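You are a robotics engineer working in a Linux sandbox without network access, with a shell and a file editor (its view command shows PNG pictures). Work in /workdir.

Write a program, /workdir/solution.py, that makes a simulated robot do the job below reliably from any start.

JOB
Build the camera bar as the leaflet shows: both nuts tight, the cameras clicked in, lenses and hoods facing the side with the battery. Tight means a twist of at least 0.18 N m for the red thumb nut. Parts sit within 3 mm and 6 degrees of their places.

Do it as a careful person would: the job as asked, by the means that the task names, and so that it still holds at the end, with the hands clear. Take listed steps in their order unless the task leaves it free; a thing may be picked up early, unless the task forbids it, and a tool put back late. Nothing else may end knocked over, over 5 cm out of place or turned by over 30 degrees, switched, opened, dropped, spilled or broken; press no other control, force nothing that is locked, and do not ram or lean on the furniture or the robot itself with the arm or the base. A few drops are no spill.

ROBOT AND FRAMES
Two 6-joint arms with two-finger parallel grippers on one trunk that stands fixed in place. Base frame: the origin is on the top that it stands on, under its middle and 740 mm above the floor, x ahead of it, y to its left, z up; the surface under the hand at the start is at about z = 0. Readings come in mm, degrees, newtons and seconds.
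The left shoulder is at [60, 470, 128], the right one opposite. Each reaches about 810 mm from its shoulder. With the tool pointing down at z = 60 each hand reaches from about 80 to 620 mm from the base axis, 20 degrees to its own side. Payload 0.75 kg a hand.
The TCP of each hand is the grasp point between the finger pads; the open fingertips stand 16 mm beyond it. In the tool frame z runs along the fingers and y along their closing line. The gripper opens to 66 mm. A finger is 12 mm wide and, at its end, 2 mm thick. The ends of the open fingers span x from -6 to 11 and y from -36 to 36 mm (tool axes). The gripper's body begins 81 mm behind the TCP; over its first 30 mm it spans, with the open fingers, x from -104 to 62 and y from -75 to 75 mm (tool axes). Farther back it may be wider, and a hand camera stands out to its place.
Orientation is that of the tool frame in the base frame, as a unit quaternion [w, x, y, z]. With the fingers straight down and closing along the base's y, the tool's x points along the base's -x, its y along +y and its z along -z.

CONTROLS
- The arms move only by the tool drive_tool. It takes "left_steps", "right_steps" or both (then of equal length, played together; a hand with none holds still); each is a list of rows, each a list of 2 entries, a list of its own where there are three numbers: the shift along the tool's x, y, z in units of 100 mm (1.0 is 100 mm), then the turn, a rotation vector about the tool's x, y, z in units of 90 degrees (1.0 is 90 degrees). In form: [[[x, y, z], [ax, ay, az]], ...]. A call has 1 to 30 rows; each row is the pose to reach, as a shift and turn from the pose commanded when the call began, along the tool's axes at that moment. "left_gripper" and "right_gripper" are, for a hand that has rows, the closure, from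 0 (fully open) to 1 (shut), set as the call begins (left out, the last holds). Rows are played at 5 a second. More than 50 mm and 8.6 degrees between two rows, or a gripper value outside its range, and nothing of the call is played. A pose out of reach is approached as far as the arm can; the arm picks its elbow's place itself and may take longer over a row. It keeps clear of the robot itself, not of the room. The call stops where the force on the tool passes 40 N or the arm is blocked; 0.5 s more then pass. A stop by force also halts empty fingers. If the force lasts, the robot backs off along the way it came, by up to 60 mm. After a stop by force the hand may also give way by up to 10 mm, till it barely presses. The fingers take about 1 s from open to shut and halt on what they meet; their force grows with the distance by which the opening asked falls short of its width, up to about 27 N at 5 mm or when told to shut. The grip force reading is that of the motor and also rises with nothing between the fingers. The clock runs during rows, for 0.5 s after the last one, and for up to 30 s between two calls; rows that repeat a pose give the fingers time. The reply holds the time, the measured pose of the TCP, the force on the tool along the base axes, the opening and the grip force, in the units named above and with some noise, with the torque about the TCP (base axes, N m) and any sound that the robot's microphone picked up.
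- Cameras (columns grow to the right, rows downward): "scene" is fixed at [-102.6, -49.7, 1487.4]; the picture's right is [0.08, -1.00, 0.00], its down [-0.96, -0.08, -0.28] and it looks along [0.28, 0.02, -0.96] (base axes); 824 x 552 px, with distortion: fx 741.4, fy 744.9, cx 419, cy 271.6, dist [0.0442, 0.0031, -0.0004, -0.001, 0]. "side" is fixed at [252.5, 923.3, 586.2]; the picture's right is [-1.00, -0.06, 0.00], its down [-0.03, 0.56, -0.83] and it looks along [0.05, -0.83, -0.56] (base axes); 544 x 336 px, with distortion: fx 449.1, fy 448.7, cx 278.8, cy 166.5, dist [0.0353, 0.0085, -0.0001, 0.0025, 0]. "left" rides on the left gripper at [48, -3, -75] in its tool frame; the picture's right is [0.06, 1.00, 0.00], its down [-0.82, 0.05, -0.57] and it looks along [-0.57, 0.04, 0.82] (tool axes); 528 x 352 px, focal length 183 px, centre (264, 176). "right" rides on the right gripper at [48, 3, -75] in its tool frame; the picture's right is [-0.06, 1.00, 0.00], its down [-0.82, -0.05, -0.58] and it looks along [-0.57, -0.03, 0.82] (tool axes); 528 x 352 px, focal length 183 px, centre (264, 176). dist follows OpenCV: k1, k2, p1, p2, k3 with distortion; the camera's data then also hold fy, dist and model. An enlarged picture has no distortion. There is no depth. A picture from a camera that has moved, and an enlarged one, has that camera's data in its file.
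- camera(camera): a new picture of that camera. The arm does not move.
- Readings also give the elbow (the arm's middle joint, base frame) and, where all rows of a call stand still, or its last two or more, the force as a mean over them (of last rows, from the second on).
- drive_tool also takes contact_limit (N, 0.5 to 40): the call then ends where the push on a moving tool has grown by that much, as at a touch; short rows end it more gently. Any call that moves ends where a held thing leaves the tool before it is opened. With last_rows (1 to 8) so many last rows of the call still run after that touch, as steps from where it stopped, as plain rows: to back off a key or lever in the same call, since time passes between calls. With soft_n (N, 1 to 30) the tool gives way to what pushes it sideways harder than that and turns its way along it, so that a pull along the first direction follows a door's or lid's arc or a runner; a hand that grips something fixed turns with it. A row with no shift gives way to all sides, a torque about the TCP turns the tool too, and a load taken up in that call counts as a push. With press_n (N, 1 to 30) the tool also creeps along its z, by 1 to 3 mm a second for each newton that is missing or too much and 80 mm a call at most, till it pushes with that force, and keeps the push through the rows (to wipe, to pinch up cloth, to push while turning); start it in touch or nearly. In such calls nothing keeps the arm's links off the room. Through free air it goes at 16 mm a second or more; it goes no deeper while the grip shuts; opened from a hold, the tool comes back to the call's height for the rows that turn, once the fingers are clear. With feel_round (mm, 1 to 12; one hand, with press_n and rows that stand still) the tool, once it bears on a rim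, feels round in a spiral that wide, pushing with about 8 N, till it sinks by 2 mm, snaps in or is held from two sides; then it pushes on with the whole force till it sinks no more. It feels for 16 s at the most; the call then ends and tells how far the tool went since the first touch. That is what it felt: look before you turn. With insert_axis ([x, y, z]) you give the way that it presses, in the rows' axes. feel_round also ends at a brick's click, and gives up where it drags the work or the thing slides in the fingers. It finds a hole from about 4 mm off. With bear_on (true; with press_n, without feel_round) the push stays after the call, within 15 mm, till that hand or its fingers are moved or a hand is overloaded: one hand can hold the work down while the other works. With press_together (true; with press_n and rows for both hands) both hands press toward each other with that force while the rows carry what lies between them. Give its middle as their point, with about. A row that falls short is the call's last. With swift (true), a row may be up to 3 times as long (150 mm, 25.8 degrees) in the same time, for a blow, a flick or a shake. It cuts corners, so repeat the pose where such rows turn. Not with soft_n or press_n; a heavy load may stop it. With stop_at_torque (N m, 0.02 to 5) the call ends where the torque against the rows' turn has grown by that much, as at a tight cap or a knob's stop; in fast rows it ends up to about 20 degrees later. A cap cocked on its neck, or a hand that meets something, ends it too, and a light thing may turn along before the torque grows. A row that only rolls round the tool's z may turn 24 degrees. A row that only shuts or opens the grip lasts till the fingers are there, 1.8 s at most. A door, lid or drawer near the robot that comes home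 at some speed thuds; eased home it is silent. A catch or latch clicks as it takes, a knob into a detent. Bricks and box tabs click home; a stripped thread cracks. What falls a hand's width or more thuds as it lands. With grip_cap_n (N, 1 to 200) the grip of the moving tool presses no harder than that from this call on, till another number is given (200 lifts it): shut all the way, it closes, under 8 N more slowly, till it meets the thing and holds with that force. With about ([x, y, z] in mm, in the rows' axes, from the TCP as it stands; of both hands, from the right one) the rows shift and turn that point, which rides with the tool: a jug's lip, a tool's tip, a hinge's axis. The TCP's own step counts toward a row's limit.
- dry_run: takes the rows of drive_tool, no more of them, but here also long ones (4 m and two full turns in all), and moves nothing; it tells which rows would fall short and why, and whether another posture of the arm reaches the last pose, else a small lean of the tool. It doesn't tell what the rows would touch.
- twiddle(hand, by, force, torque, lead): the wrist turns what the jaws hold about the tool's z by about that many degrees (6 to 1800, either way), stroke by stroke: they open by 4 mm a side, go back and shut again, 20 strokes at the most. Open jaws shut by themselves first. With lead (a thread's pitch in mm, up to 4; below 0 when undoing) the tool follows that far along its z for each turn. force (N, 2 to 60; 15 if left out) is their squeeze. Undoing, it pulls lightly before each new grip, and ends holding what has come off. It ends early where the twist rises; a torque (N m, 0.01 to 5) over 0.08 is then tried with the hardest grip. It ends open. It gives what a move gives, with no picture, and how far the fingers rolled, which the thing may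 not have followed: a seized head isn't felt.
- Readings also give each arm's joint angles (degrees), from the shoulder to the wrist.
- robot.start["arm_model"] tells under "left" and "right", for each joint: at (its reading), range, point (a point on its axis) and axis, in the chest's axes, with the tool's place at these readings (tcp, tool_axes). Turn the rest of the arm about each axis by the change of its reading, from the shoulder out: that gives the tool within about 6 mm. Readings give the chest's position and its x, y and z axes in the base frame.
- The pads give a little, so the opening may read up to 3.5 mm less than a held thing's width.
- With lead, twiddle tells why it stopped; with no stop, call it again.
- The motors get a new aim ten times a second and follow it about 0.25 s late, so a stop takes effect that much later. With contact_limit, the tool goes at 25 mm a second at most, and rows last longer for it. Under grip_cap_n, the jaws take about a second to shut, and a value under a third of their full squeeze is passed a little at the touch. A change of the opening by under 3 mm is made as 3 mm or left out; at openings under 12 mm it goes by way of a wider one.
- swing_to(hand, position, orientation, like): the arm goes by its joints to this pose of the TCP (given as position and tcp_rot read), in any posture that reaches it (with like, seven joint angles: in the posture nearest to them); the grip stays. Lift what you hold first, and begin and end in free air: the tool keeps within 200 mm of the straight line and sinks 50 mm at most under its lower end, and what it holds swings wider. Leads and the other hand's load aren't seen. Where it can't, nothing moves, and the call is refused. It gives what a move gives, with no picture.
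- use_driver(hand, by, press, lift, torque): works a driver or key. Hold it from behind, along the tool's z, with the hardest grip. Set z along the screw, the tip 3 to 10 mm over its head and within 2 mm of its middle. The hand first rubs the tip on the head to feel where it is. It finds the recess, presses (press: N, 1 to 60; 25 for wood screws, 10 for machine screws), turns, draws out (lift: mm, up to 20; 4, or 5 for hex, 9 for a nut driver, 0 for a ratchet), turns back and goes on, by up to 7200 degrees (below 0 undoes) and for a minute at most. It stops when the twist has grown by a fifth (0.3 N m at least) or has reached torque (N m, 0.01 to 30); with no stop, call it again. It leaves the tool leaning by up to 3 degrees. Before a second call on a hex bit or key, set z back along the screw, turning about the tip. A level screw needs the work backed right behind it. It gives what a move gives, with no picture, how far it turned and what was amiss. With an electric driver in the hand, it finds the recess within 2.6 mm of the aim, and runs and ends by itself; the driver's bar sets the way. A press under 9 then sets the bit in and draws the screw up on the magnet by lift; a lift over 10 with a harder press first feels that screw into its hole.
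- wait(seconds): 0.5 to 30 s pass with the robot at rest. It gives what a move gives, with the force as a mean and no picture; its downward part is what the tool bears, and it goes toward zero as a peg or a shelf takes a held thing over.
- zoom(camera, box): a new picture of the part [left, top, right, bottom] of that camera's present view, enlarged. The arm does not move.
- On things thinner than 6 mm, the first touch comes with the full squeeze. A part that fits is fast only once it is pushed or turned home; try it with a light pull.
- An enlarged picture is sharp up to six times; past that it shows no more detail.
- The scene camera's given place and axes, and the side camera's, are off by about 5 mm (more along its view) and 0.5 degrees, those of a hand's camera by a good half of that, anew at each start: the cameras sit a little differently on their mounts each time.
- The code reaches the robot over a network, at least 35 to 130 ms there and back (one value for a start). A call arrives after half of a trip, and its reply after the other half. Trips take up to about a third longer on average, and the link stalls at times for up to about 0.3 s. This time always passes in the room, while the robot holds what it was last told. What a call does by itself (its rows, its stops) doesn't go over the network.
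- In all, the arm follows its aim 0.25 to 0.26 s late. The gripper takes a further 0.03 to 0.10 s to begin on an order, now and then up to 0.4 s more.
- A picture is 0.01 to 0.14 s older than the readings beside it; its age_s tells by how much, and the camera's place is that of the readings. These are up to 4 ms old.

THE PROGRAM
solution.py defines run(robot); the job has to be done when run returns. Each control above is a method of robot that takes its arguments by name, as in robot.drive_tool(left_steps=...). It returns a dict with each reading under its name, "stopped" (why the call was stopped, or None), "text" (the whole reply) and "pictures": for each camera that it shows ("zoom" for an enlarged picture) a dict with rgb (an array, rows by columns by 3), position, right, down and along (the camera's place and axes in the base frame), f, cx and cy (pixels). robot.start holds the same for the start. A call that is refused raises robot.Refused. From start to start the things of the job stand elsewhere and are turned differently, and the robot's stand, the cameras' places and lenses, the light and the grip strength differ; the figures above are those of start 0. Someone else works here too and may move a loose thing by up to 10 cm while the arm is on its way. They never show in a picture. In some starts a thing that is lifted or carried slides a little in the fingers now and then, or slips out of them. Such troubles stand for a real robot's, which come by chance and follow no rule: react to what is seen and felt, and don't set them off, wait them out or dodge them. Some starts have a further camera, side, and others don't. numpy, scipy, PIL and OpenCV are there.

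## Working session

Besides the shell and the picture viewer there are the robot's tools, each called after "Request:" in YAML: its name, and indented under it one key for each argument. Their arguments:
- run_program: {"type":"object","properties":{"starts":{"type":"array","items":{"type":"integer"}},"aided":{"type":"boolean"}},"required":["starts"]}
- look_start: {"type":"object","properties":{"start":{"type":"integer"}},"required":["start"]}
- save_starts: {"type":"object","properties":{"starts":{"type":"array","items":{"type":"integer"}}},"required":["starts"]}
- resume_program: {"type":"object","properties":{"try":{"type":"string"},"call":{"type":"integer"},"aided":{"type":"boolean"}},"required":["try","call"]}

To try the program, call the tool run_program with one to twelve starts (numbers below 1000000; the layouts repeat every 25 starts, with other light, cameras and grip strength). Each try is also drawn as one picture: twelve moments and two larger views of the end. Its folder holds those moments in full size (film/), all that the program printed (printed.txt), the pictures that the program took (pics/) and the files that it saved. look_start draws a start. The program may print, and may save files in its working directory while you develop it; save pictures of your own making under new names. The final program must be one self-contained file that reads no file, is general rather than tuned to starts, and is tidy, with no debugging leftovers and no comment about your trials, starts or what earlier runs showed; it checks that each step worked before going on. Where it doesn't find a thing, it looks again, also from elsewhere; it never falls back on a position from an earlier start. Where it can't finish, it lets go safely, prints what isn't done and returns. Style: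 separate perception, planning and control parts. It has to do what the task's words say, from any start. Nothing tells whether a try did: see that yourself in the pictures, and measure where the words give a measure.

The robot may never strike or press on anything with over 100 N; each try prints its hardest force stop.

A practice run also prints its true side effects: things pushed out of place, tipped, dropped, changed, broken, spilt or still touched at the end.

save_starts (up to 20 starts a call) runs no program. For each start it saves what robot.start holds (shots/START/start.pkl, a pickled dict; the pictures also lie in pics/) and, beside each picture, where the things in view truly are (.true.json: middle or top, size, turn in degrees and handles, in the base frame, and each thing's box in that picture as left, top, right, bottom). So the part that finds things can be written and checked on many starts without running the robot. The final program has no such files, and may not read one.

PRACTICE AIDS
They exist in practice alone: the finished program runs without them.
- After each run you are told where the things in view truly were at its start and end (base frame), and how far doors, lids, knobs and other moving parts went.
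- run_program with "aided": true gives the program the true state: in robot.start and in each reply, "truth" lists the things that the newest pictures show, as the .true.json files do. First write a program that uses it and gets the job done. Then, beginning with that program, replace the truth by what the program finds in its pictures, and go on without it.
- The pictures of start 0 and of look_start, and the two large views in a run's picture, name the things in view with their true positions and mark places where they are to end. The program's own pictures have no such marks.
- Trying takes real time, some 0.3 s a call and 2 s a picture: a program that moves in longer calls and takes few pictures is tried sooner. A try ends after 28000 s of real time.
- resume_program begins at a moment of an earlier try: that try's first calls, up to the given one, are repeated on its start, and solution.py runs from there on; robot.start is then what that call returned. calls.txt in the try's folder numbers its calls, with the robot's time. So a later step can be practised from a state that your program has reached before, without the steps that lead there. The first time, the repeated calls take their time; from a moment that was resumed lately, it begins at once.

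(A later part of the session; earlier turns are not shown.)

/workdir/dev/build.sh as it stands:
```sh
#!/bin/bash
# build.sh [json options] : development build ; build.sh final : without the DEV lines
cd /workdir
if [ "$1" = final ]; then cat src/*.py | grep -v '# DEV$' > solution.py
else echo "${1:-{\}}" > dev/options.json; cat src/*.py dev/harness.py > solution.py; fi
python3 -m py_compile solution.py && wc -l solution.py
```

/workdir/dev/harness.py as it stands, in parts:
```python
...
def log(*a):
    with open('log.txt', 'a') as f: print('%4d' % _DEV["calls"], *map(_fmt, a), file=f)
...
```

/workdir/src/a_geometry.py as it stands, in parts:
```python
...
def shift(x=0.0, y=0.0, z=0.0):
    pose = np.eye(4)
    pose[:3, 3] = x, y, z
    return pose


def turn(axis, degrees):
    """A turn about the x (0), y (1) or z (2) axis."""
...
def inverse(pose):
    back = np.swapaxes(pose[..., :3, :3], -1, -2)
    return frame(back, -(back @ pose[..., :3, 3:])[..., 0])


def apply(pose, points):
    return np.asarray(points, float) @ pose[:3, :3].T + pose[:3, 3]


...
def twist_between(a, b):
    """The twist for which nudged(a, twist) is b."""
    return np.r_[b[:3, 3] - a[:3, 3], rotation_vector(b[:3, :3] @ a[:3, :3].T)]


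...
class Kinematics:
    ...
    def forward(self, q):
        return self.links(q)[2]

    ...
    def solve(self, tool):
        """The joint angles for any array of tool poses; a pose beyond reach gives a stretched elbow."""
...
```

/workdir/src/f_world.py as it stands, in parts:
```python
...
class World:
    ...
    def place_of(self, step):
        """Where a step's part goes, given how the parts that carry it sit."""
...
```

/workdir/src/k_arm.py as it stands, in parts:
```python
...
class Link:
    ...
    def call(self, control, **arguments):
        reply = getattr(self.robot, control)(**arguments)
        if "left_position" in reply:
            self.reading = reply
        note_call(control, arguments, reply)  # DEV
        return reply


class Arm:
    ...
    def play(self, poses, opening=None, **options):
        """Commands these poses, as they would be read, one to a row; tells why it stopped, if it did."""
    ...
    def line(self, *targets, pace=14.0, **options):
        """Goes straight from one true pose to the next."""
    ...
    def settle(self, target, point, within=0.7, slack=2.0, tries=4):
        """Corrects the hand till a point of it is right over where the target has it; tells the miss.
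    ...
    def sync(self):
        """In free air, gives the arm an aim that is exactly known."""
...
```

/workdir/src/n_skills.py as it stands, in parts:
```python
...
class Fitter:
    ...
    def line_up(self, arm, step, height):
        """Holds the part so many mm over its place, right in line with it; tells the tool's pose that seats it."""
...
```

```bash
cd /workdir; cat src/g_planner.py src/h_vantage.py
```

```text
# ======================================================================================
# PLANNING: ways through the room
# ======================================================================================

class Router:
    """Plans one arm's ways among fixed boxes, with the boxes that ride on its tool."""

    def __init__(self, kinematics, in_hand, obstacles):
        self.kinematics, self.in_hand = kinematics, in_hand
        self.obstacles, self.base = obstacles, kinematics.base()

    def clearance(self, joints, enough=30.0):
        body = self.kinematics.body(joints, self.in_hand)
        hand = Boxes(body.poses[..., 4:, :, :], body.halves[4:])
        return np.minimum(body.clearance(self.obstacles, enough), hand.clearance(self.base, enough))

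    @staticmethod
    def stride(a, b):
        """About how far the hand's farthest corner moves between joint angles, in mm."""
        return np.linalg.norm((a - b) * (9, 9, 7, 4, 4, 2), axis=-1)

    def route(self, start, goal):
        """Joint angles from the start to the goal, with straight stretches between them, or None."""
        for clear in (24.0, 13.0, 6.0):
            way = self._route(start, goal, clear)
            if way is not None:
                return way
        return None

    def _route(self, start, goal, clear):
        """A way that keeps so many mm clear; near its two ends it may be as tight as they are."""
        ends = np.array([start, goal])
        tools, tight = self.kinematics.forward(ends), self.clearance(ends)

        def free(a, b):
            joints = np.linspace(a, b, int(self.stride(a, b) / 14) + 2)
            away = np.linalg.norm(self.kinematics.forward(joints)[:, None, :3, 3] - tools[:, :3, 3], axis=-1)
            needed = np.minimum((np.minimum(tight, clear) - 1.5 + 0.25 * np.maximum(away - 45, 0)).min(axis=1), clear)
            return (self.clearance(joints) >= needed).all()

        if free(start, goal):
            return ends
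        random = np.random.default_rng(0)
        exits = [pose for tool in tools for far in (40, 80, 140) for pose in
                 (shift(z=far) @ tool, tool @ shift(z=-far), *(shift(*turn(2, a)[:2, 0] * far, 10) @ tool for a in range(0, 360, 45)))]
        lifted = [end - (0, up, bend, 0, -0.5 * (up + bend), 0) for end in ends for up in (8, 18, 32) for bend in (-15, 0, 20)]
        nodes = np.vstack([self.kinematics.solve(np.array(exits)), lifted])
        for spread in (0, 20) if clear < 10 else (0,):
            nodes = np.vstack([nodes, nodes[random.integers(len(nodes), size=3 * spread)] + random.normal(0, spread, (3 * spread, 6))])
            nodes = nodes[self.kinematics.room(nodes) > -2]
            nodes = nodes[self.clearance(nodes) > min(tight.min() - 1, clear)]
            way = self._search(np.vstack([ends, nodes]), free)
            if way is not None:
                return way
        return None

    def _search(self, nodes, free):
        """The shortest way from the first node to the second whose stretches prove free."""
        lengths, proven = self.stride(nodes[:, None], nodes) + 60.0, set()
        for _ in range(200):
            before = dijkstra(lengths, indices=1, return_predecessors=True)[1]
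            if before[0] < 0:
                return None
            way = [0]
            while way[-1] != 1:
                way.append(before[way[-1]])
            for a, b in sorted(set(zip(way, way[1:])) - proven, key=lambda pair: lengths[pair]):
                if not free(nodes[a], nodes[b]):
                    lengths[a, b] = lengths[b, a] = 0.0
                    break
                proven.add((a, b))
            else:
                return nodes[way]
        return None


# ======================================================================================
# PLANNING: grasps, and where to set a part down to grasp it anew
# ======================================================================================

PINCH = 9.0 * Z

# For each kind: the axis along which the fingers close, its width there, and the points to pinch, best first.
GRIPS = {
    UPRIGHT: [(1, 20.0, [(0, 0, 78), (0, 0, 58)])],
    RAIL: [(1, 36.0, [(0, 0, 9.5), (0, 0, 11), (0, 0, 12.5), (0, 0, 13.5)])],
    NUT: [(1, 25.5, [(0, 0, 10), (0, 0, 12), (0, 0, 5)])],
    CRADLE: [(1, 34.8, [(0, 0, 11), (0, 0, 14), (0, 0, 7), (14, 0, 11)]), (0, 58.8, [(0, 0, 13), (0, 0, 10), (0, 0, 7)])],
    CAMERA: [(0, 52.0, [(0, 0, 42), (0, 0, 31), (0, 0, 20)]), (1, 28.0, [(0, 0, 44), (0, 0, 31), (0, 0, 18)])],
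    HOOD: [(0, 58.8, [(0, 4, 15), (0, 4, 11)])],
    BATTERY: [(1, 28.0, [(x, 0, 50) for x in (0, 5, 10, 15, 20)] + [(0, 0, 32), (0, 0, 14)])],
    RECORDER: [(1, 50.0, [(0, 0, 20), (0, 0, 22.5), (0, 0, 8)])],
}


class Grasp:
    """A pose of the tool in a part's frame, with the part's width between the fingers."""

    def __init__(self, pose, width, cost=0.0):
        self.pose, self.width, self.cost = pose, width, cost
        self.opening = min(width + 9.0, 66.0)


def grasps_of(kind):
    angles = sorted({(a + b) % 360 for a in (0, 90, 180, 270) for b in (0, 5, 10, 15, 22, 30, 38, 45, 52, 60, 68, 75, 80, 85)})
    grasps = []
    for order, (axis, width, points) in enumerate(GRIPS[kind]):
        for (rank, point), angle, flip in itertools.product(enumerate(points), angles, (0, 180)):
            pose = shift(*point) @ turn(2, 0 if axis else 90) @ turn(1, angle) @ turn(2, flip) @ shift(*-PINCH)
            grasps.append(Grasp(pose, width, 0.4 * order + 0.25 * rank))
    return grasps


class Transfer:
    """One carry: the hand takes the part, seen as lying at start, with a grasp and sets it down at end."""

    def __init__(self, hand, grasp, start, end, last, cost):
        self.hand, self.grasp, self.start, self.end, self.last, self.cost = hand, grasp, start, end, last, cost


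class Station:
    """A pose at which a part is taken or set down, with the cost of each hand and grasp there.

    rise is how far the part is lifted there, back how far the open hand draws back, tilt how far it may lean.
    """

    RISE = 34.0

    def __init__(self, planner, pose, rise=RISE, back=42.0, tilt=62.0, weight=1.0):
        self.planner, self.rise, self.back, self.checked = planner, rise, back, False
        self.poses = pose @ np.array(planner.kind.symmetries)
        self.tools = self.poses[:, None] @ planner.poses
        self.costs = np.full((len(HANDS),) + self.tools.shape[:2], np.inf)
        lean = np.degrees(np.arccos(np.clip(-self.tools[..., 2, 2], -1, 1)))
        usable = (lean <= tilt) & (np.abs(self.tools[..., 2, 1]) < 0.6)
        tools = self.tools[usable]
        lever = apply(pose, planner.kind.middle) - tools[:, :3, 3] - tools[:, :3, :3] @ PINCH
        cost = weight * (lean[usable] / 35) ** 2 + np.linalg.norm(lever[:, :2], axis=1) / 25
        for index, hand in enumerate(HANDS):
            kinematics = planner.world.kinematics[hand]
            room = kinematics.room(kinematics.solve(self.key_poses(tools)))
            self.costs[index][usable] = np.where(room.min(axis=0) > 1.5, cost + np.maximum(1 - room[0] / 22, 0) ** 2 * 1.5, np.inf)

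    def key_poses(self, tools):
        return np.array([tools, tools @ shift(z=-self.back), shift(z=self.rise) @ tools])

    def check(self):
        """Rules out the grasps with which the robot would touch something there."""
        self.checked, planner = True, self.planner
        part = planner.kind.boxes.at(self.poses[0])
        for (index, hand), opening in itertools.product(enumerate(HANDS), set(planner.openings)):
            which = np.isfinite(self.costs[index]) & (planner.openings == opening)
            if not which.any():
                continue
            tools, fingers = self.tools[which], gripper_boxes(opening)
            router = Router(planner.world.kinematics[hand], fingers, planner.obstacles[hand])
            keys = self.key_poses(tools)
            between = np.concatenate([keys, [tools @ shift(z=-self.back / 2), shift(z=self.rise / 2) @ tools]])
            free = (router.clearance(router.kinematics.solve(between)).min(axis=0) > 1.0) & (fingers.at(tools).clearance(part) > 2.0)
            roomy = fingers.grown(np.array([4, 4, -1])).at(tools).clearance(planner.obstacles[hand][1:])
            self.costs[index][which] += np.where(free, np.clip(-roomy / 4, 0, 1), np.inf)

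    def favour(self, hand, tool):
        """Makes all grasps dearer but those of this hand with the tool near this pose."""
        apart = np.linalg.norm((self.tools - tool)[..., :3, :] * (50, 50, 50, 1), axis=(-2, -1))
        self.costs += 1.5
        self.costs[HANDS.index(hand)] -= np.clip(1.5 - apart / 12, 0, 1.5)

    @property
    def best(self):
        """The cost of each hand and grasp with the best of the part's symmetries."""
        return self.costs.min(axis=1).ravel()


class GraspPlanner:
    """Finds the cheapest chain of carries that brings a part to its place."""

    REGRASP = 3.0

    def __init__(self, world, thing, parked, held=None):
        self.world, self.thing, self.kind, self.held = world, thing, thing.kind, held
        self.grasps = ([held[1]] if held else []) + grasps_of(thing.kind)
        self.poses = np.array([grasp.pose for grasp in self.grasps])
        self.openings = np.array([grasp.opening for grasp in self.grasps])
        self.own = np.tile([grasp.cost for grasp in self.grasps], len(HANDS))
        self.obstacles = {hand: Boxes.join(world.obstacles(thing), parked[hand]) for hand in HANDS}
        self.relays = None

    def plan(self, goal, relays, near=None):
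        """The first carry of the best chain to the goal, or None; near is a hand and a pose that it had better keep."""
        if self.held:
            start, first = None, np.full(len(self.own), np.inf)
            first[HANDS.index(self.held[0]) * len(self.grasps)] = 0.0
        else:
            start = Station(self, self.thing.pose)
            start.check()
            if near:
                start.favour(*near)
            first = start.best
        if not goal.checked:
            goal.check()
        stations = self.free_stations() if relays else []
        while True:
            values, chain = goal.best + self.own, []
            costs = np.array([station.best for station in stations]).reshape(-1, len(values))
            if self.held:
                fresh = np.tile(np.where(np.arange(len(self.grasps)) == 0, np.inf, 0.0), len(HANDS))
            else:
                fresh = 0.0
            for _ in range(3 if len(stations) else 0):
                onward = costs + values + fresh
                via = costs + onward.min(axis=1, keepdims=True) + self.REGRASP + self.own
                chain.insert(0, (via.min(axis=0) < values, via.argmin(axis=0), onward.argmin(axis=1)))
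                values = np.minimum(values, via.min(axis=0))
            choice = int(np.argmin(first + values))
            if not np.isfinite(first[choice] + values[choice]):
                return None
            used, link = [], choice
            for better, station, onward in chain:
                if better[link]:
                    used.append(stations[station[link]])
                    link = onward[station[link]]
            if all(station.checked for station in used):
                break
            next(station for station in used if not station.checked).check()
        hand, grasp = divmod(choice, len(self.grasps))
        start, end = (s and s.poses[s.costs[hand, :, grasp].argmin()] for s in (start, (used + [goal])[0]))
        return Transfer(HANDS[hand], self.grasps[grasp], start, end, not used, first[choice] + values[choice])

    def free_stations(self):
        """Stations at free spots of the table and the trays, for the ways in which the part stands well."""
        if self.relays is None:
            kind, world = self.kind, self.world
            fixed = Boxes.join(world.obstacles(self.thing)[1:], *(arm.base() for arm in world.kinematics.values()))
            spots = [(x, y, world.level_at((x, y, 0))) for x in range(90, 500, 20) for y in range(-440, 441, 20)]
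            spots = np.array([shift(*spot) for spot in spots])
            on_pocket = world.foot.pose @ shift(-25, -30, 28)
            self.relays = [Station(self, on_pocket)] if kind is RAIL and kind.boxes.at(on_pocket).clearance(fixed) > -1 else []
            for rest in kind.rests.values():
                for lying in (rest @ alike for alike in kind.lookalikes if abs(alike[2, 2] - 1) > 1 or alike is kind.lookalikes[0]):
                    if not self.worth_resting(lying):
                        continue
                    for yaw in range(0, max(360 // len(kind.symmetries), 1), 30):
                        poses = spots @ turn(2, yaw) @ lying
                        room = self.room_round(poses, fixed)
                        self.relays += [Station(self, poses[k]) for k in self.spread_out(spots, room)]
        return self.relays

    def worth_resting(self, lying):
        """Whether to set the part down in this way: upright or as it lies, or any way while it is far from upright."""
        up = self.thing.pose[2, :3]
        return lying[2, 2] > 0.9 or lying[2, :3] @ up > 0.9 or up[2] < -0.3 or self.kind is CAMERA and lying[2, 1] > 0.9

    def room_round(self, poses, fixed):
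        """How much room there is beside the part at each of some poses on the floor."""
        boxes = self.kind.boxes.at(poses)
        above_floor = fixed[fixed.poses[:, 2, 3] + fixed.halves[:, 2] > TRAY_FLOOR + 1]
        return boxes.clearance(above_floor, 60.0)

    @staticmethod
    def spread_out(spots, room):
        """The roomiest spots near some points between and before the arms."""
        chosen = set()
        for point in ((200, 0), (170, -130), (170, 130), (330, -200), (330, 200), (380, -370), (380, 370)):
            merit = np.where(room > 14, room - 0.25 * np.linalg.norm(spots[:, :2, 3] - point, axis=1), -np.inf)
            if np.isfinite(merit.max()):
                chosen.add(int(merit.argmax()))
        return chosen


# ======================================================================================
# PLANNING: where to look from
# ======================================================================================

def vantages(router, mount, point, distances, clear, slant=55):
    """Joint angles with which the hand's camera sees a point over its fingers, with so many mm of room."""
    random, count = np.random.default_rng(0), 1500
    angles = random.uniform((0, 180 - slant, 0), (360, 180, 360), (count, 3))
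    sights = frame(Rotation.from_euler("ZYZ", angles, degrees=True).as_matrix(), point)
    sights[:, :3, 3] -= sights[:, :3, 2] * random.uniform(*distances, (count, 1))
    joints = router.kinematics.solve(sights @ turn(0, -17) @ inverse(mount))
    joints = joints[router.kinematics.room(joints) > 8]
    return joints[router.clearance(joints, clear + 1) > clear]


def showings(router, thing, grasp, view):
    """Joint angles with which a held thing turns the side with its spots to a fixed camera, high over the table."""
    kinematics = router.kinematics
    joints = np.random.default_rng(0).uniform((-80, -40, 30, -90, 15, -160), (80, 40, 130, 90, 110, 160), (20000, 6))
    poses = kinematics.forward(joints) @ inverse(grasp.pose)
    middles, normals = poses[:, :3, 3], poses[:, :3, :3] @ thing.kind.spots[0, 1]
    facing = (unit(view.pose[:3, 3] - middles) * normals).sum(axis=1)
    good = (facing > 0.75) & (np.abs(middles[:, 2] - 400) < 150) & view.inside(view.project(middles)[0], 50)
    joints, poses = joints[good], poses[good]
    free = router.clearance(joints) > 29
    joints, poses = joints[free][:150], poses[free][:150]
    hand = gripper_boxes(grasp.width)
    bare = [not kinematics.body(q, hand).shape().hides(view.pose[:3, 3], apply(pose, thing.kind.spots.sum(axis=1))).any()
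            for q, pose in zip(joints, poses)]
    return joints[np.array(bare, bool)]
```

```bash
cd /workdir; grep -h inspect runs/012_start3/log.txt; cat > dev/s3.py <<'E'
def script(job,extra):
    arm,step=extra
    F=job.fitter; tool=F.line_up(arm,step,step.depth+3.5); eyes=job.scout.eyes
    point=apply(inverse(arm.grasp.pose),(0,0,0))
    log('grasp',inverse(arm.grasp.pose)[:3,3],'tool x',tool[:3,0],'place',job.world.place_of(step)[:3,3])
    def truth():
        r=arm.link.call('camera',camera='scene')
        return [(t['name'],t['centre'],t['tilt'],t['yaw']) for t in r['truth'] if t['centre'][2]>60 and t['name'][:3] in ('red','upr','cam')]
    for dx,dy in [(0,0)]+[(x,y) for y in (-1.2,0,1.2) for x in (-1.8,-0.6,0.6,1.8)]:
        t=shift(dx,dy,0)@tool
        arm.line(shift(z=step.depth+6)@t,pace=7)
        arm.settle(shift(z=step.depth+3.5)@t,point,within=0.4,slack=1.5)
        a=apply(arm.pose,point)-apply(tool,point)
        arm.line(shift(z=step.depth-3)@t,pace=4)
        log('probe',(dx,dy),a,apply(arm.pose,point)-apply(tool,point),arm.force)
        if (dx,dy)==(0,0): log(truth())
E
dev/build.sh '{"resume":"/workdir/runs/013_start3/state/225.pkl","script":"/workdir/dev/s3.py","pictures":true}'
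```

```text
  92   inspect upright 0.76 70.77 [0.78 -1.44 0.7 -0.01 0.18 -0.92]
  95   inspect upright 0.77 71.10 [0.19 0.56 0.56 0.03 0.1 -0.02]
 119   inspect upright 0.80 69.32 [0.19 -1.25 0.89 -0.04 0.1 1.78]
 122   inspect upright 0.79 69.17 [-0.25 -0.11 0.57 -0.09 0.12 0.02]
 145   inspect rail 0.78 151.70 [-0.61 0.74 1.01 -0.25 -0.02 0.33]
 148   inspect rail 0.82 147.82 [-0.4 -0.15 0.83 0 -0.02 -0.04]
 162   inspect rail 0.79 147.36 [1.6 0.28 -0.33 0.14 0.03 0.02]
 167   inspect rail 0.72 150.41 [0.45 0.04 -0.31 -0.03 0.06 0]
 170   inspect rail 0.75 146.96 [-0.14 -0.19 -0.15 -0.05 0.06 0.01]
 194   inspect nut 0.57 51.61 [0.46 -0.65 1.14 -0.04 -0.11 -0.14]
 197   inspect nut 0.62 52.12 [-0.23 -0.29 1.78 0.11 -0.05 -0.84]
 211   inspect nut 0.62 51.11 [0.2 -0.01 1.66 0.01 -0.14 2.17]
 215   inspect nut 0.61 53.52 [0.1 0.31 1.08 -0.11 -0.09 0.64]
 218   inspect nut 0.62 52.28 [-0.13 0.22 1.8 -0.04 -0.16 -2.45]
2316 solution.py
```

Request:
resume_program:
  try: "013_start3"
  call: 225
  aided: true

```text
start 3: the program ran to its end; ended at 550 s after 65 calls; force stops 0; side effects: cb nut0 is still touched; picture: runs/014_start3/film.png
truly, at the start (base frame, mm): camera bar foot middle [316.0, -76.0, 20.0], turned -172.0 degrees; upright middle [390.0, 365.0, 67.0], turned -90.0 degrees; upright middle [390.0, 300.0, 67.0], turned -90.0 degrees; camera rail middle [462.0, 265.0, 15.0], turned -90.0 degrees; camera cradle middle [126.0, 46.0, 10.0], turned -82.0 degrees; sun hood middle [163.0, -299.0, 14.0], turned 107.0 degrees; camera cradle middle [435.0, -457.0, 14.0], turned -168.0 degrees; sun hood middle [365.0, -345.0, 18.0], turned -90.0 degrees; camera cradle middle [73.0, -250.0, 10.0], turned -146.0 degrees; sun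 hood middle [271.0, -358.0, 18.0], turned 166.0 degrees; bar battery middle [287.0, 370.0, 36.0], turned -106.0 degrees; green recorder middle [256.0, 204.0, 18.0], turned -92.0 degrees; red thumb nut middle [355.0, 213.0, 12.0], turned -161.0 degrees; red thumb nut middle [214.0, 452.0, 8.0], turned -39.0 degrees; bar camera middle [560.0, -419.0, 14.0], turned -134.0 degrees; bar camera middle [454.0, -309.0, 18.0], turned -21.0 degrees
truly, at the end (base frame, mm): camera bar foot middle [316.0, -76.0, 20.0], turned -172.0 degrees; upright middle [266.0, -120.0, 77.0], turned -172.0 degrees; upright middle [377.0, -104.0, 77.0], turned 98.0 degrees; camera rail middle [323.0, -111.0, 125.0], turned 8.0 degrees; camera cradle middle [126.0, 46.0, 10.0], turned -82.0 degrees; sun hood middle [163.0, -299.0, 14.0], turned 107.0 degrees; camera cradle middle [435.0, -457.0, 14.0], turned -168.0 degrees; sun hood middle [365.0, -345.0, 18.0], turned -90.0 degrees; camera cradle middle [73.0, -250.0, 10.0], turned -146.0 degrees; sun hood middle [271.0, -358.0, 18.0], turned 166.0 degrees; bar battery middle [287.0, 370.0, 36.0], turned -106.0 degrees; green recorder middle [256.0, 204.0, 18.0], turned -92.0 degrees; red thumb nut middle [381.0, -101.0, 147.0], turned 43.0 degrees; red thumb nut middle [214.0, 452.0, 8.0], turned -39.0 degrees; bar camera middle [560.0, -419.0, 14.0], turned -134.0 degrees; bar camera middle [454.0, -309.0, 18.0], turned -21.0 degrees
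```

```bash
cd /workdir; grep -v -E 'neighbour|found|spots|travel|settle' runs/014_start3/log.txt | tail -40
```

```text
 227   held 0.74 47.46 [-0.22 -0.07 0.28 -0.12 -0.7 -0.2]
 227    red 0.99
 227   build 0.83 238.20 [-0.09 0.32 0.1 0.1 0.08 0.03]
 227   carrier 0.00 0.00 [0 0 0 0 0 0]
 227   line up 0.59 0.67
 229 grasp [1.14 0.21 19.86] tool x [-0.79 -0.61 0.02] place [373.21 -103.36 126.37]
 233 probe (0 0) [-0 0.29 15.76] [0.5 0.67 15.05] [3.7 3.7 13.7]
 234 [('upright', [266.0, -120.0, 77.0], 0, -172.0), ('upright', [377.0, -104.0, 77.0], 0, 98.0), ('camera rail', [322.0, -111.0, 125.0], 0, 8.0), ('red thumb nut', [379.0, -103.0, 147.0], 1, 43.0)]
 240 probe (-1.80 -1.20) [-2.43 -1.36 18.69] [-0.68 -1.06 15.1] [4 5.2 15.9]
 246 probe (-0.60 -1.20) [-0.54 -1.35 21.31] [-0.85 -1.41 8.92] [1.3 2.4 3.4]
 249 probe (0.60 -1.20) [0.46 -1.41 15.31] [0.81 -0.7 15.27] [0.1 0 11.9]
 251 probe (1.80 -1.20) [1.67 -1 18.72] [2.57 -0.41 14.98] [4.6 5.1 17]
 255 probe (-1.80 0) [-1.93 -0.27 16.98] [-2.29 -0.06 9.35] [0.4 0.9 2.4]
 261 probe (-0.60 0) [-0.49 -0.01 16.02] [-1.15 -0.01 10.4] [6.7 8.2 1.5]
 265 probe (0.60 0) [0.59 -0.39 15.36] [0.32 -0.16 15.13] [7.1 8.6 3.9]
 269 probe (1.80 0) [1.45 0.18 18.47] [2.89 0.94 14.94] [2.9 4.5 17.6]
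 275 probe (-1.80 1.20) [-2.43 0.57 17.25] [-1.81 0.87 9.39] [0.6 2.2 3.3]
 278 probe (-0.60 1.20) [-0.54 1.18 18.36] [0.16 1.28 15.07] [6 7.7 3.3]
 284 probe (0.60 1.20) [0.41 1.28 15] [0.91 1.71 14.97] [4.3 5.1 17.5]
 290 probe (1.80 1.20) [1.7 1.42 17.92] [2.45 2.21 14.92] [1.1 2.5 13.8]
```

```bash
cd /workdir; python3 - <<'E'
import numpy as np
np.set_printoptions(precision=2,suppress=True,linewidth=200)
d=np.loadtxt('runs/014_start3/lags.txt')
for r in d[:60]: print(r[6:12],r[12:])
E
```

```text
[-0.07  0.36 -0.13  0.21  0.3   0.28] [-0.18 -0.32 -0.69  0.21 -0.06  0.21]
[-0.02 -0.05  0.46  0.12 -0.74  0.  ] [-0.11 -2.42  0.17  0.03 -0.51  0.12]
[ 0.06 -0.06 -0.63 -0.09  0.59  0.  ] [ 0.06 -2.41 -0.45 -0.05 -0.04  0.11]
[-0.04  0.    0.97  0.12 -0.94  0.  ] [-0.21 -2.4  -0.07  0.26 -0.05  0.11]
[-0.06  0.   -0.32  0.16  0.5   0.  ] [-0.18 -2.33 -0.96  0.13  0.51  0.03]
[-0.03  0.11  0.73  0.   -0.7  -0.15] [-0.12 -0.08  0.51  0.01 -0.56 -0.01]
[ 0.13 -0.34 -0.38 -0.13  1.12  0.39] [-0.07 -2.64 -0.72  0.1   0.29 -0.09]
[-0.16 -0.23  0.72  0.24 -0.67 -0.28] [-0.29 -2.58  0.08  0.23 -0.16 -0.57]
[-0.14 -0.12 -0.09  0.1   0.2  -0.33] [-0.29 -2.55 -0.76  0.06  0.29 -0.04]
[-0.1  -0.06 -0.05 -0.1   0.07  0.29] [-0.28 -2.45 -0.73 -0.15  0.24  0.32]
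[-0.06  0.   -0.56 -0.07  0.56  0.19] [-0.25 -2.39 -0.95 -0.16  0.34  0.35]
[-0.03  0.15  1.22 -0.06 -1.4   0.19] [-0.2   0.01  0.55  0.   -0.52  0.12]
[-0.06  0.36 -1.51  0.11  1.59 -0.22] [-0.27  0.03 -1.16  0.07  0.46 -0.37]
[-0.04  0.19 -0.19 -0.06  0.   -0.12] [-0.26 -0.18 -0.8  -0.18  0.25 -0.32]
[-0.02 -0.05  0.63 -0.1  -0.77  0.  ] [-0.24 -2.54  0.58 -0.11 -0.91 -0.33]
[ 0.    0.    0.34  0.   -0.54  0.  ] [-0.27 -2.46  0.13  0.18 -0.36 -0.31]
[-0.02  0.   -0.74  0.29  0.71  0.  ] [-0.28 -2.41 -0.52  0.24 -0.04 -0.33]
[-0.05  0.12  1.78  0.12 -1.85  0.  ] [-0.22 -0.36  0.24  0.06 -0.52 -0.18]
[-0.06 -0.1  -1.97 -0.09  1.75  0.  ] [-0.14 -2.55 -0.43 -0.12 -0.22  0.06]
[ 0.1   0.    1.08  0.   -1.2   0.24] [ 0.06 -2.27 -0.25 -0.14  0.01  0.24]
[ 0.    0.28  0.38  0.   -0.45  0.  ] [-0.02  0.17  0.37 -0.   -0.44  0.14]
[-0.17  0.5  -1.71  0.1   1.72 -0.16] [-0.21 -0.07 -0.98  0.05  0.43 -0.13]
[ 0.    0.08  1.35 -0.08 -1.37  0.17] [-0.17  0.08  0.69 -0.18 -0.6   0.17]
[ 0.47 -0.21 -0.6  -0.07  1.26  0.37] [ 0.15 -2.52 -0.79 -0.04  0.22  0.26]
[ 0.1   0.    0.19  0.09 -0.19  0.  ] [ 0.08 -2.21 -0.22  0.12 -0.13  0.15]
[ 0.    0.31 -0.57  0.    0.33  0.  ] [ 0.08 -0.08 -1.1   0.12  0.46  0.19]
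[ 0.    0.    1.11  0.   -1.24  0.  ] [ 0.09 -0.27  0.15  0.03 -0.42  0.17]
[-0.1   0.   -1.97 -0.08  1.74 -0.14] [-0.22 -0.45 -0.4  -0.18 -0.32 -0.12]
[ 0.   -0.21  1.19 -0.08 -1.33  0.14] [-0.2  -2.34 -0.24 -0.05 -0.   -0.12]
[ 0.02  0.16 -0.98  0.08  0.94 -0.34] [-0.06 -0.27 -0.79  0.19  0.36 -0.34]
[-0.14 -0.2   0.5   0.08 -0.33 -0.12] [-0.31 -2.64  0.46  0.22 -0.78  0.03]
[-0.1  -0.17  0.38  0.09 -0.5   0.28] [-0.19 -2.63  0.37  0.07 -0.6   0.38]
[ 0.04 -0.09  1.1  -0.09 -1.13  0.26] [-0.08 -2.55  0.11  0.06 -0.43  0.17]
[-0.22  0.13 -2.05  0.17  1.82 -0.14] [-0.41 -0.13 -1.03  0.23  0.29 -0.14]
[-0.18  0.    0.47  0.1  -0.65  0.  ] [-0.26 -0.23  0.17  0.17 -0.48 -0.02]
[ 0.   -0.1   0.    0.    0.    0.17] [-0.24 -2.56  0.1   0.14 -0.44  0.08]
[ 0.03  0.    0.81  0.   -0.92 -0.1 ] [ 0.07 -2.2   0.38 -0.01 -0.71  0.  ]
[-0.04  0.51 -1.76 -0.17  1.55  0.  ] [-0.24 -0.37 -0.55  0.02 -0.03 -0.02]
[ 0.02 -0.25  1.01  0.08 -1.    0.  ] [ 0.02 -2.57  0.14  0.16 -0.33 -0.08]
[ 0.    0.   -0.1   0.    0.19  0.  ] [-0.02 -2.52 -0.33  0.15 -0.3  -0.08]
[-0.05  0.06  1.33  0.   -1.39  0.  ] [-0.11  0.17  0.41 -0.14 -0.29  0.1 ]
[ 0.58  0.   -0.91 -0.29  1.67  0.57] [ 0.09 -0.12 -1.05 -0.03  0.79  0.35]
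[ 0.06 -0.29  0.34  0.    0.    0.19] [ 0.02 -2.55  0.11  0.06 -0.3   0.3 ]
[-0.02  0.   -0.53  0.11 -0.7   0.  ] [-0.19 -2.52 -0.28 -0.01 -0.71  0.19]
[ 0.03  0.    0.3  -0.17 -0.12  0.  ] [ 0.04 -2.44 -0.17  0.06 -0.01  0.06]
[ 0.    0.1  -0.39  0.1   0.49 -0.15] [ 0.06 -0.11 -0.94  0.04  0.31 -0.06]
[ 0.    0.    1.14 -0.07 -1.41  0.  ] [ 0.06 -0.12 -0.22  0.02 -0.08 -0.04]
[-0.09  0.16 -2.28  0.    2.1   0.  ] [-0.28 -0.22 -0.83  0.08  0.2  -0.04]
[-0.07 -0.11  0.63  0.1  -0.8   0.  ] [-0.21 -2.62  0.6   0.07 -0.88  0.11]
[ 0.    0.    1.47  0.   -1.51  0.14] [-0.08 -2.19  0.33 -0.09 -0.44  0.12]
[ 0.05  0.53 -1.8  -0.19  1.82 -0.23] [ 0.02  0.11 -1.32  0.08  0.52 -0.07]
[-0.02  0.24 -0.39  0.09  0.09  0.  ] [-0.23  0.03 -1.11  0.16  0.36 -0.06]
[ 0.    0.09 -0.23  0.07  0.06  0.  ] [-0.2  -0.1  -1.05  0.19  0.34 -0.05]
[ 0.02  0.    0.45  0.08 -0.54  0.  ] [ 0.03 -0.1   0.08  0.05 -0.2  -0.07]
[ 0.    0.   -0.14 -0.07  0.25  0.  ] [ 0.02 -0.07 -1.13  0.    0.47 -0.08]
[-0.02  0.    0.75  0.   -0.79  0.  ] [-0.23  0.3   0.33 -0.01 -0.36 -0.08]
[-0.1   0.52 -1.81  0.    1.84  0.  ] [-0.33  0.06 -1.38  0.02  0.8  -0.1 ]
[-0.1   0.12 -0.18  0.    0.24  0.  ] [-0.35  0.04 -1.19  0.03  0.68 -0.09]
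[-0.1   0.06 -0.09  0.    0.21  0.  ] [-0.13 -0.25 -0.72 -0.07  0.15 -0.05]
[ 0.15 -0.23  0.97 -0.09 -0.94  0.  ] [ 0.09 -2.38 -0.24 -0.01  0.06 -0.05]
```

```bash
cd /workdir; cat > dev/s4.py <<'E'
def script(job,extra):
    arm,step=extra
    arm.line(shift(z=40)@arm.pose); arm.synced=False; arm.sync()
    base=arm.nominal.solve(arm.aim); q0=arm.read_joints
    def go(d,rows=3):
        arm.play([arm.nominal.forward(base+d)]*rows)
        log('aim',np.array(d,float),'q',arm.read_joints-q0)
    seq=list(range(1,7))+list(range(5,-7,-1))+list(range(-5,1))
    for k in seq: go(np.array([0.08,0,0,0.1,0.15,0])*k)
    log('elbow')
    for k in seq: go(np.array([0,0,0.25,0,0,0])*k)
    log('shoulder')
    for k in range(1,16): go(np.array([0,0.2,0,0,0,0])*k)
E
dev/build.sh '{"resume":"/workdir/runs/013_start3/state/225.pkl","script":"/workdir/dev/s4.py","pictures":true}'
```

```text
2316 solution.py
```

Request:
resume_program:
  try: "013_start3"
  call: 225

```text
start 3: the program ran to its end; ended at 518 s after 65 calls; force stops 0; side effects: cb nut0 is still touched; picture: runs/015_start3/film.png
truly, at the start (base frame, mm): camera bar foot middle [316.0, -76.0, 20.0], turned -172.0 degrees; upright middle [390.0, 365.0, 67.0], turned -90.0 degrees; upright middle [390.0, 300.0, 67.0], turned -90.0 degrees; camera rail middle [462.0, 265.0, 15.0], turned -90.0 degrees; camera cradle middle [126.0, 46.0, 10.0], turned -82.0 degrees; sun hood middle [163.0, -299.0, 14.0], turned 107.0 degrees; camera cradle middle [435.0, -457.0, 14.0], turned -168.0 degrees; sun hood middle [365.0, -345.0, 18.0], turned -90.0 degrees; camera cradle middle [73.0, -250.0, 10.0], turned -146.0 degrees; sun hood middle [271.0, -358.0, 18.0], turned 166.0 degrees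; bar battery middle [287.0, 370.0, 36.0], turned -106.0 degrees; green recorder middle [256.0, 204.0, 18.0], turned -92.0 degrees; red thumb nut middle [355.0, 213.0, 12.0], turned -161.0 degrees; red thumb nut middle [214.0, 452.0, 8.0], turned -39.0 degrees; bar camera middle [560.0, -419.0, 14.0], turned -134.0 degrees; bar camera middle [454.0, -309.0, 18.0], turned -21.0 degrees
truly, at the end (base frame, mm): camera bar foot middle [316.0, -76.0, 20.0], turned -172.0 degrees; upright middle [266.0, -120.0, 77.0], turned -172.0 degrees; upright middle [377.0, -104.0, 77.0], turned 98.0 degrees; camera rail middle [322.0, -112.0, 125.0], turned 8.0 degrees; camera cradle middle [126.0, 46.0, 10.0], turned -82.0 degrees; sun hood middle [163.0, -299.0, 14.0], turned 107.0 degrees; camera cradle middle [435.0, -457.0, 14.0], turned -168.0 degrees; sun hood middle [365.0, -345.0, 18.0], turned -90.0 degrees; camera cradle middle [73.0, -250.0, 10.0], turned -146.0 degrees; sun hood middle [271.0, -358.0, 18.0], turned 166.0 degrees; bar battery middle [287.0, 370.0, 36.0], turned -106.0 degrees; green recorder middle [256.0, 204.0, 18.0], turned -92.0 degrees; red thumb nut middle [380.0, -103.0, 177.0], turned 43.0 degrees; red thumb nut middle [214.0, 452.0, 8.0], turned -39.0 degrees; bar camera middle [560.0, -419.0, 14.0], turned -134.0 degrees; bar camera middle [454.0, -309.0, 18.0], turned -21.0 degrees
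```

```bash
cd /workdir; cat runs/015_start3/log.txt
```

```text
 228 aim [0.08 0 0 0.1 0.15 0] q [-0 -0.02 0.04 -0 -0.04 0]
 229 aim [0.16 0 0 0.2 0.3 0] q [-0.01 -0.02 0.16 0.06 -0.13 0]
 230 aim [0.24 0 0 0.3 0.45 0] q [0.09 -0.03 0.06 0.09 0.36 -0.12]
 231 aim [0.32 0 0 0.4 0.6 0] q [0.11 -0 -0.03 0.09 0.45 -0.12]
 232 aim [0.4 0 0 0.5 0.75 0] q [0.3 -0 -0.05 0.27 0.45 -0.12]
 233 aim [0.48 0 0 0.6 0.9 0] q [0.29 -0 -0.05 0.45 0.46 -0.05]
 234 aim [0.4 0 0 0.5 0.75 0] q [0.3 -0.03 -0.01 0.45 0.45 -0.05]
 235 aim [0.32 0 0 0.4 0.6 0] q [0.3 -0.04 -0.02 0.45 0.46 -0.05]
 236 aim [0.24 0 0 0.3 0.45 0] q [0.22 -0.05 -0.02 0.46 0.46 -0.14]
 237 aim [0.16 0 0 0.2 0.3 0] q [0.19 -0.05 0 0.45 0.26 -0.11]
 238 aim [0.08 0 0 0.1 0.15 0] q [0.2 -0.08 -0.02 -0.02 0.27 -0.13]
 239 aim [0 0 0 0 0 0] q [0.11 -0.09 -0.12 0.02 0.28 -0.22]
 240 aim [-0.08 -0 -0 -0.1 -0.15 -0] q [0.05 -0.08 -0.2 0.01 0.29 -0.03]
 241 aim [-0.16 -0 -0 -0.2 -0.3 -0] q [-0 -0.07 -0.19 -0.11 -0.32 -0.04]
 242 aim [-0.24 -0 -0 -0.3 -0.45 -0] q [-0.09 -0.1 -0.14 -0.11 -0.35 -0.14]
 243 aim [-0.32 -0 -0 -0.4 -0.6 -0] q [-0.23 -0.1 -0.13 -0.11 -0.35 -0.32]
 244 aim [-0.4 -0 -0 -0.5 -0.75 -0] q [-0.28 -0.08 0.07 -0.19 -1.02 -0.12]
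 245 aim [-0.48 -0 -0 -0.6 -0.9 -0] q [-0.34 -0.08 0.09 -0.21 -1.01 -0.14]
 246 aim [-0.4 -0 -0 -0.5 -0.75 -0] q [-0.34 -0.08 0.08 -0.21 -1.02 -0.14]
 247 aim [-0.32 -0 -0 -0.4 -0.6 -0] q [-0.36 -0.1 0.1 -0.24 -1.03 -0.15]
 248 aim [-0.24 -0 -0 -0.3 -0.45 -0] q [-0.35 -0.11 0.16 -0.25 -1.02 -0.15]
 249 aim [-0.16 -0 -0 -0.2 -0.3 -0] q [-0.33 -0.12 0.16 -0.2 -0.66 -0.1]
 250 aim [-0.08 -0 -0 -0.1 -0.15 -0] q [-0.31 -0.12 0.16 -0.21 -0.62 -0.14]
 251 aim [0 0 0 0 0 0] q [-0.29 -0.11 0.13 -0.1 -0.18 -0.08]
 251 elbow
 252 aim [0 0 0.25 0 0 0] q [-0.26 -0.13 0.36 -0.08 -0.25 -0.12]
 253 aim [0 0 0.5 0 0 0] q [-0.28 -0.1 0.43 -0.02 -0.17 -0.16]
 254 aim [0 0 0.75 0 0 0] q [-0.26 -0.11 0.56 0 -0.15 -0.09]
 255 aim [0 0 1 0 0 0] q [-0.23 -0.13 0.73 0.04 -0.17 -0.07]
 256 aim [0 0 1.25 0 0 0] q [-0.22 -0.12 1.29 -0.03 -0.32 -0.06]
 257 aim [0 0 1.5 0 0 0] q [-0.2 -0.15 1.58 0.11 -0.34 -0.05]
 258 aim [0 0 1.25 0 0 0] q [-0.2 -0.15 1.27 0.11 0.03 -0.05]
 259 aim [0 0 1 0 0 0] q [-0.2 -0.18 1.19 0.11 0.08 -0.06]
 260 aim [0 0 0.75 0 0 0] q [-0.1 -0.14 0.92 -0.02 0.07 0.04]
 261 aim [0 0 0.5 0 0 0] q [-0.09 -0.15 0.89 -0.02 0.07 0.04]
 262 aim [0 0 0.25 0 0 0] q [-0.02 -0.16 0.77 -0.1 -0.34 0.06]
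 263 aim [0 0 0 0 0 0] q [-0.03 -0.15 0.28 -0.1 -0.17 0.09]
 264 aim [-0 -0 -0.25 -0 -0 -0] q [-0 -0.16 0.07 -0.11 -0.07 0.1]
 265 aim [-0 -0 -0.5 -0 -0 -0] q [-0.01 -0.18 -0.42 -0.09 0.08 0.09]
 266 aim [-0 -0 -0.75 -0 -0 -0] q [0.01 -0.18 -0.7 -0.09 0.09 0.09]
 267 aim [-0 -0 -1 -0 -0 -0] q [0.01 -0.15 -0.82 -0.09 0.16 0.09]
 268 aim [-0 -0 -1.25 -0 -0 -0] q [-0.04 -0.16 -1.27 -0 0.2 0.07]
 269 aim [-0 -0 -1.5 -0 -0 -0] q [-0.03 -0.18 -1.46 -0.04 0.22 0.07]
 270 aim [-0 -0 -1.25 -0 -0 -0] q [-0.03 -0.14 -1.53 -0.04 0.24 0.07]
 271 aim [-0 -0 -1 -0 -0 -0] q [-0.06 -0.15 -0.85 -0.03 -0.36 0.07]
 272 aim [-0 -0 -0.75 -0 -0 -0] q [-0.03 -0.14 -0.86 -0.03 -0.19 0.08]
 273 aim [-0 -0 -0.5 -0 -0 -0] q [-0.04 -0.18 -0.43 -0.04 -0.22 0.08]
 274 aim [-0 -0 -0.25 -0 -0 -0] q [-0.08 -0.17 -0.4 0.09 -0.1 0.07]
 275 aim [0 0 0 0 0 0] q [-0.07 -0.16 -0.01 0.07 -0.23 0.08]
 275 shoulder
 276 aim [0 0.2 0 0 0 0] q [-0.1 -0.18 0.4 0.09 -0.52 0.08]
 277 aim [0 0.4 0 0 0 0] q [-0.09 -0.18 0.4 0.13 -0.4 0.08]
 278 aim [0 0.6 0 0 0 0] q [-0.1 -0.17 0.4 0.13 -0.4 0.08]
 279 aim [0 0.8 0 0 0 0] q [-0.09 -0.13 0.28 0.09 -0.17 0.04]
 280 aim [0 1 0 0 0 0] q [-0.08 -0.11 0.25 0.09 -0.16 0.04]
 281 aim [0 1.2 0 0 0 0] q [-0.08 -0.07 0.45 0.1 -0.46 0.09]
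 282 aim [0 1.4 0 0 0 0] q [-0.06 0.49 0.25 0.09 -0.02 0.06]
 283 aim [0 1.6 0 0 0 0] q [-0.06 0.5 0.24 0.09 -0.04 0.06]
 284 aim [0 1.8 0 0 0 0] q [-0.07 0.61 0.27 0.09 -0.13 0.05]
 285 aim [0 2 0 0 0 0] q [-0.07 0.67 0.25 0.09 -0.14 0.05]
 286 aim [0 2.2 0 0 0 0] q [-0.08 0.92 0.27 0.11 -0.33 0.06]
 287 aim [0 2.4 0 0 0 0] q [-0.08 1.32 0.25 -0.1 -0.38 0.06]
 288 aim [0 2.6 0 0 0 0] q [-0.07 1.71 0.07 0.02 -0.15 0.06]
 289 aim [0 2.8 0 0 0 0] q [-0.09 1.73 0.08 0.07 -0.16 0.06]
 290 aim [0 3 0 0 0 0] q [-0.08 1.78 0.1 0.08 -0.29 0.06]
```

```bash
cd /workdir; cat > dev/s4.py <<'E'
def script(job,extra):
    arm,step=extra
    arm.line(shift(z=40)@arm.pose); arm.synced=False; arm.sync()
    base=arm.nominal.solve(arm.aim); q0=arm.read_joints; p0=arm.read_pose
    def go(d,dither):
        t=arm.nominal.forward(base+d)
        arm.play([t@turn(2,dither),t,t])
        log('aim',np.array(d,float),'q',arm.read_joints-q0,twist_between(p0,arm.read_pose))
    seq=list(range(1,7))+list(range(5,-7,-1))+list(range(-5,1))
    for k in seq: go(np.array([0.08,0,0,0.1,0.15,0])*k,6)
    log('still')
    for k in range(8): go(np.zeros(6),0)
    log('still dither')
    for k in range(8): go(np.zeros(6),6)
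    log('shoulder')
    for k in range(1,16): go(np.array([0,0.2,0,0,0,0])*k,6)
E
dev/build.sh '{"resume":"/workdir/runs/013_start3/state/225.pkl","script":"/workdir/dev/s4.py","pictures":true}'
```

```text
2316 solution.py
```

Request:
resume_program:
  try: "013_start3"
  call: 225

```text
start 3: the program ran to its end; ended at 508 s after 57 calls; force stops 0; side effects: cb nut0 is still touched; picture: runs/016_start3/film.png
truly, at the start (base frame, mm): camera bar foot middle [316.0, -76.0, 20.0], turned -172.0 degrees; upright middle [390.0, 365.0, 67.0], turned -90.0 degrees; upright middle [390.0, 300.0, 67.0], turned -90.0 degrees; camera rail middle [462.0, 265.0, 15.0], turned -90.0 degrees; camera cradle middle [126.0, 46.0, 10.0], turned -82.0 degrees; sun hood middle [163.0, -299.0, 14.0], turned 107.0 degrees; camera cradle middle [435.0, -457.0, 14.0], turned -168.0 degrees; sun hood middle [365.0, -345.0, 18.0], turned -90.0 degrees; camera cradle middle [73.0, -250.0, 10.0], turned -146.0 degrees; sun hood middle [271.0, -358.0, 18.0], turned 166.0 degrees; bar battery middle [287.0, 370.0, 36.0], turned -106.0 degrees; green recorder middle [256.0, 204.0, 18.0], turned -92.0 degrees; red thumb nut middle [355.0, 213.0, 12.0], turned -161.0 degrees; red thumb nut middle [214.0, 452.0, 8.0], turned -39.0 degrees; bar camera middle [560.0, -419.0, 14.0], turned -134.0 degrees; bar camera middle [454.0, -309.0, 18.0], turned -21.0 degrees
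truly, at the end (base frame, mm): camera bar foot middle [316.0, -76.0, 20.0], turned -172.0 degrees; upright middle [266.0, -120.0, 77.0], turned -172.0 degrees; upright middle [377.0, -104.0, 77.0], turned 98.0 degrees; camera rail middle [322.0, -112.0, 125.0], turned 8.0 degrees; camera cradle middle [126.0, 46.0, 10.0], turned -82.0 degrees; sun hood middle [163.0, -299.0, 14.0], turned 107.0 degrees; camera cradle middle [435.0, -457.0, 14.0], turned -168.0 degrees; sun hood middle [365.0, -345.0, 18.0], turned -90.0 degrees; camera cradle middle [73.0, -250.0, 10.0], turned -146.0 degrees; sun hood middle [271.0, -358.0, 18.0], turned 166.0 degrees; bar battery middle [287.0, 370.0, 36.0], turned -106.0 degrees; green recorder middle [256.0, 204.0, 18.0], turned -92.0 degrees; red thumb nut middle [380.0, -102.0, 175.0], turned 43.0 degrees; red thumb nut middle [214.0, 452.0, 8.0], turned -39.0 degrees; bar camera middle [560.0, -419.0, 14.0], turned -134.0 degrees; bar camera middle [454.0, -309.0, 18.0], turned -21.0 degrees
```

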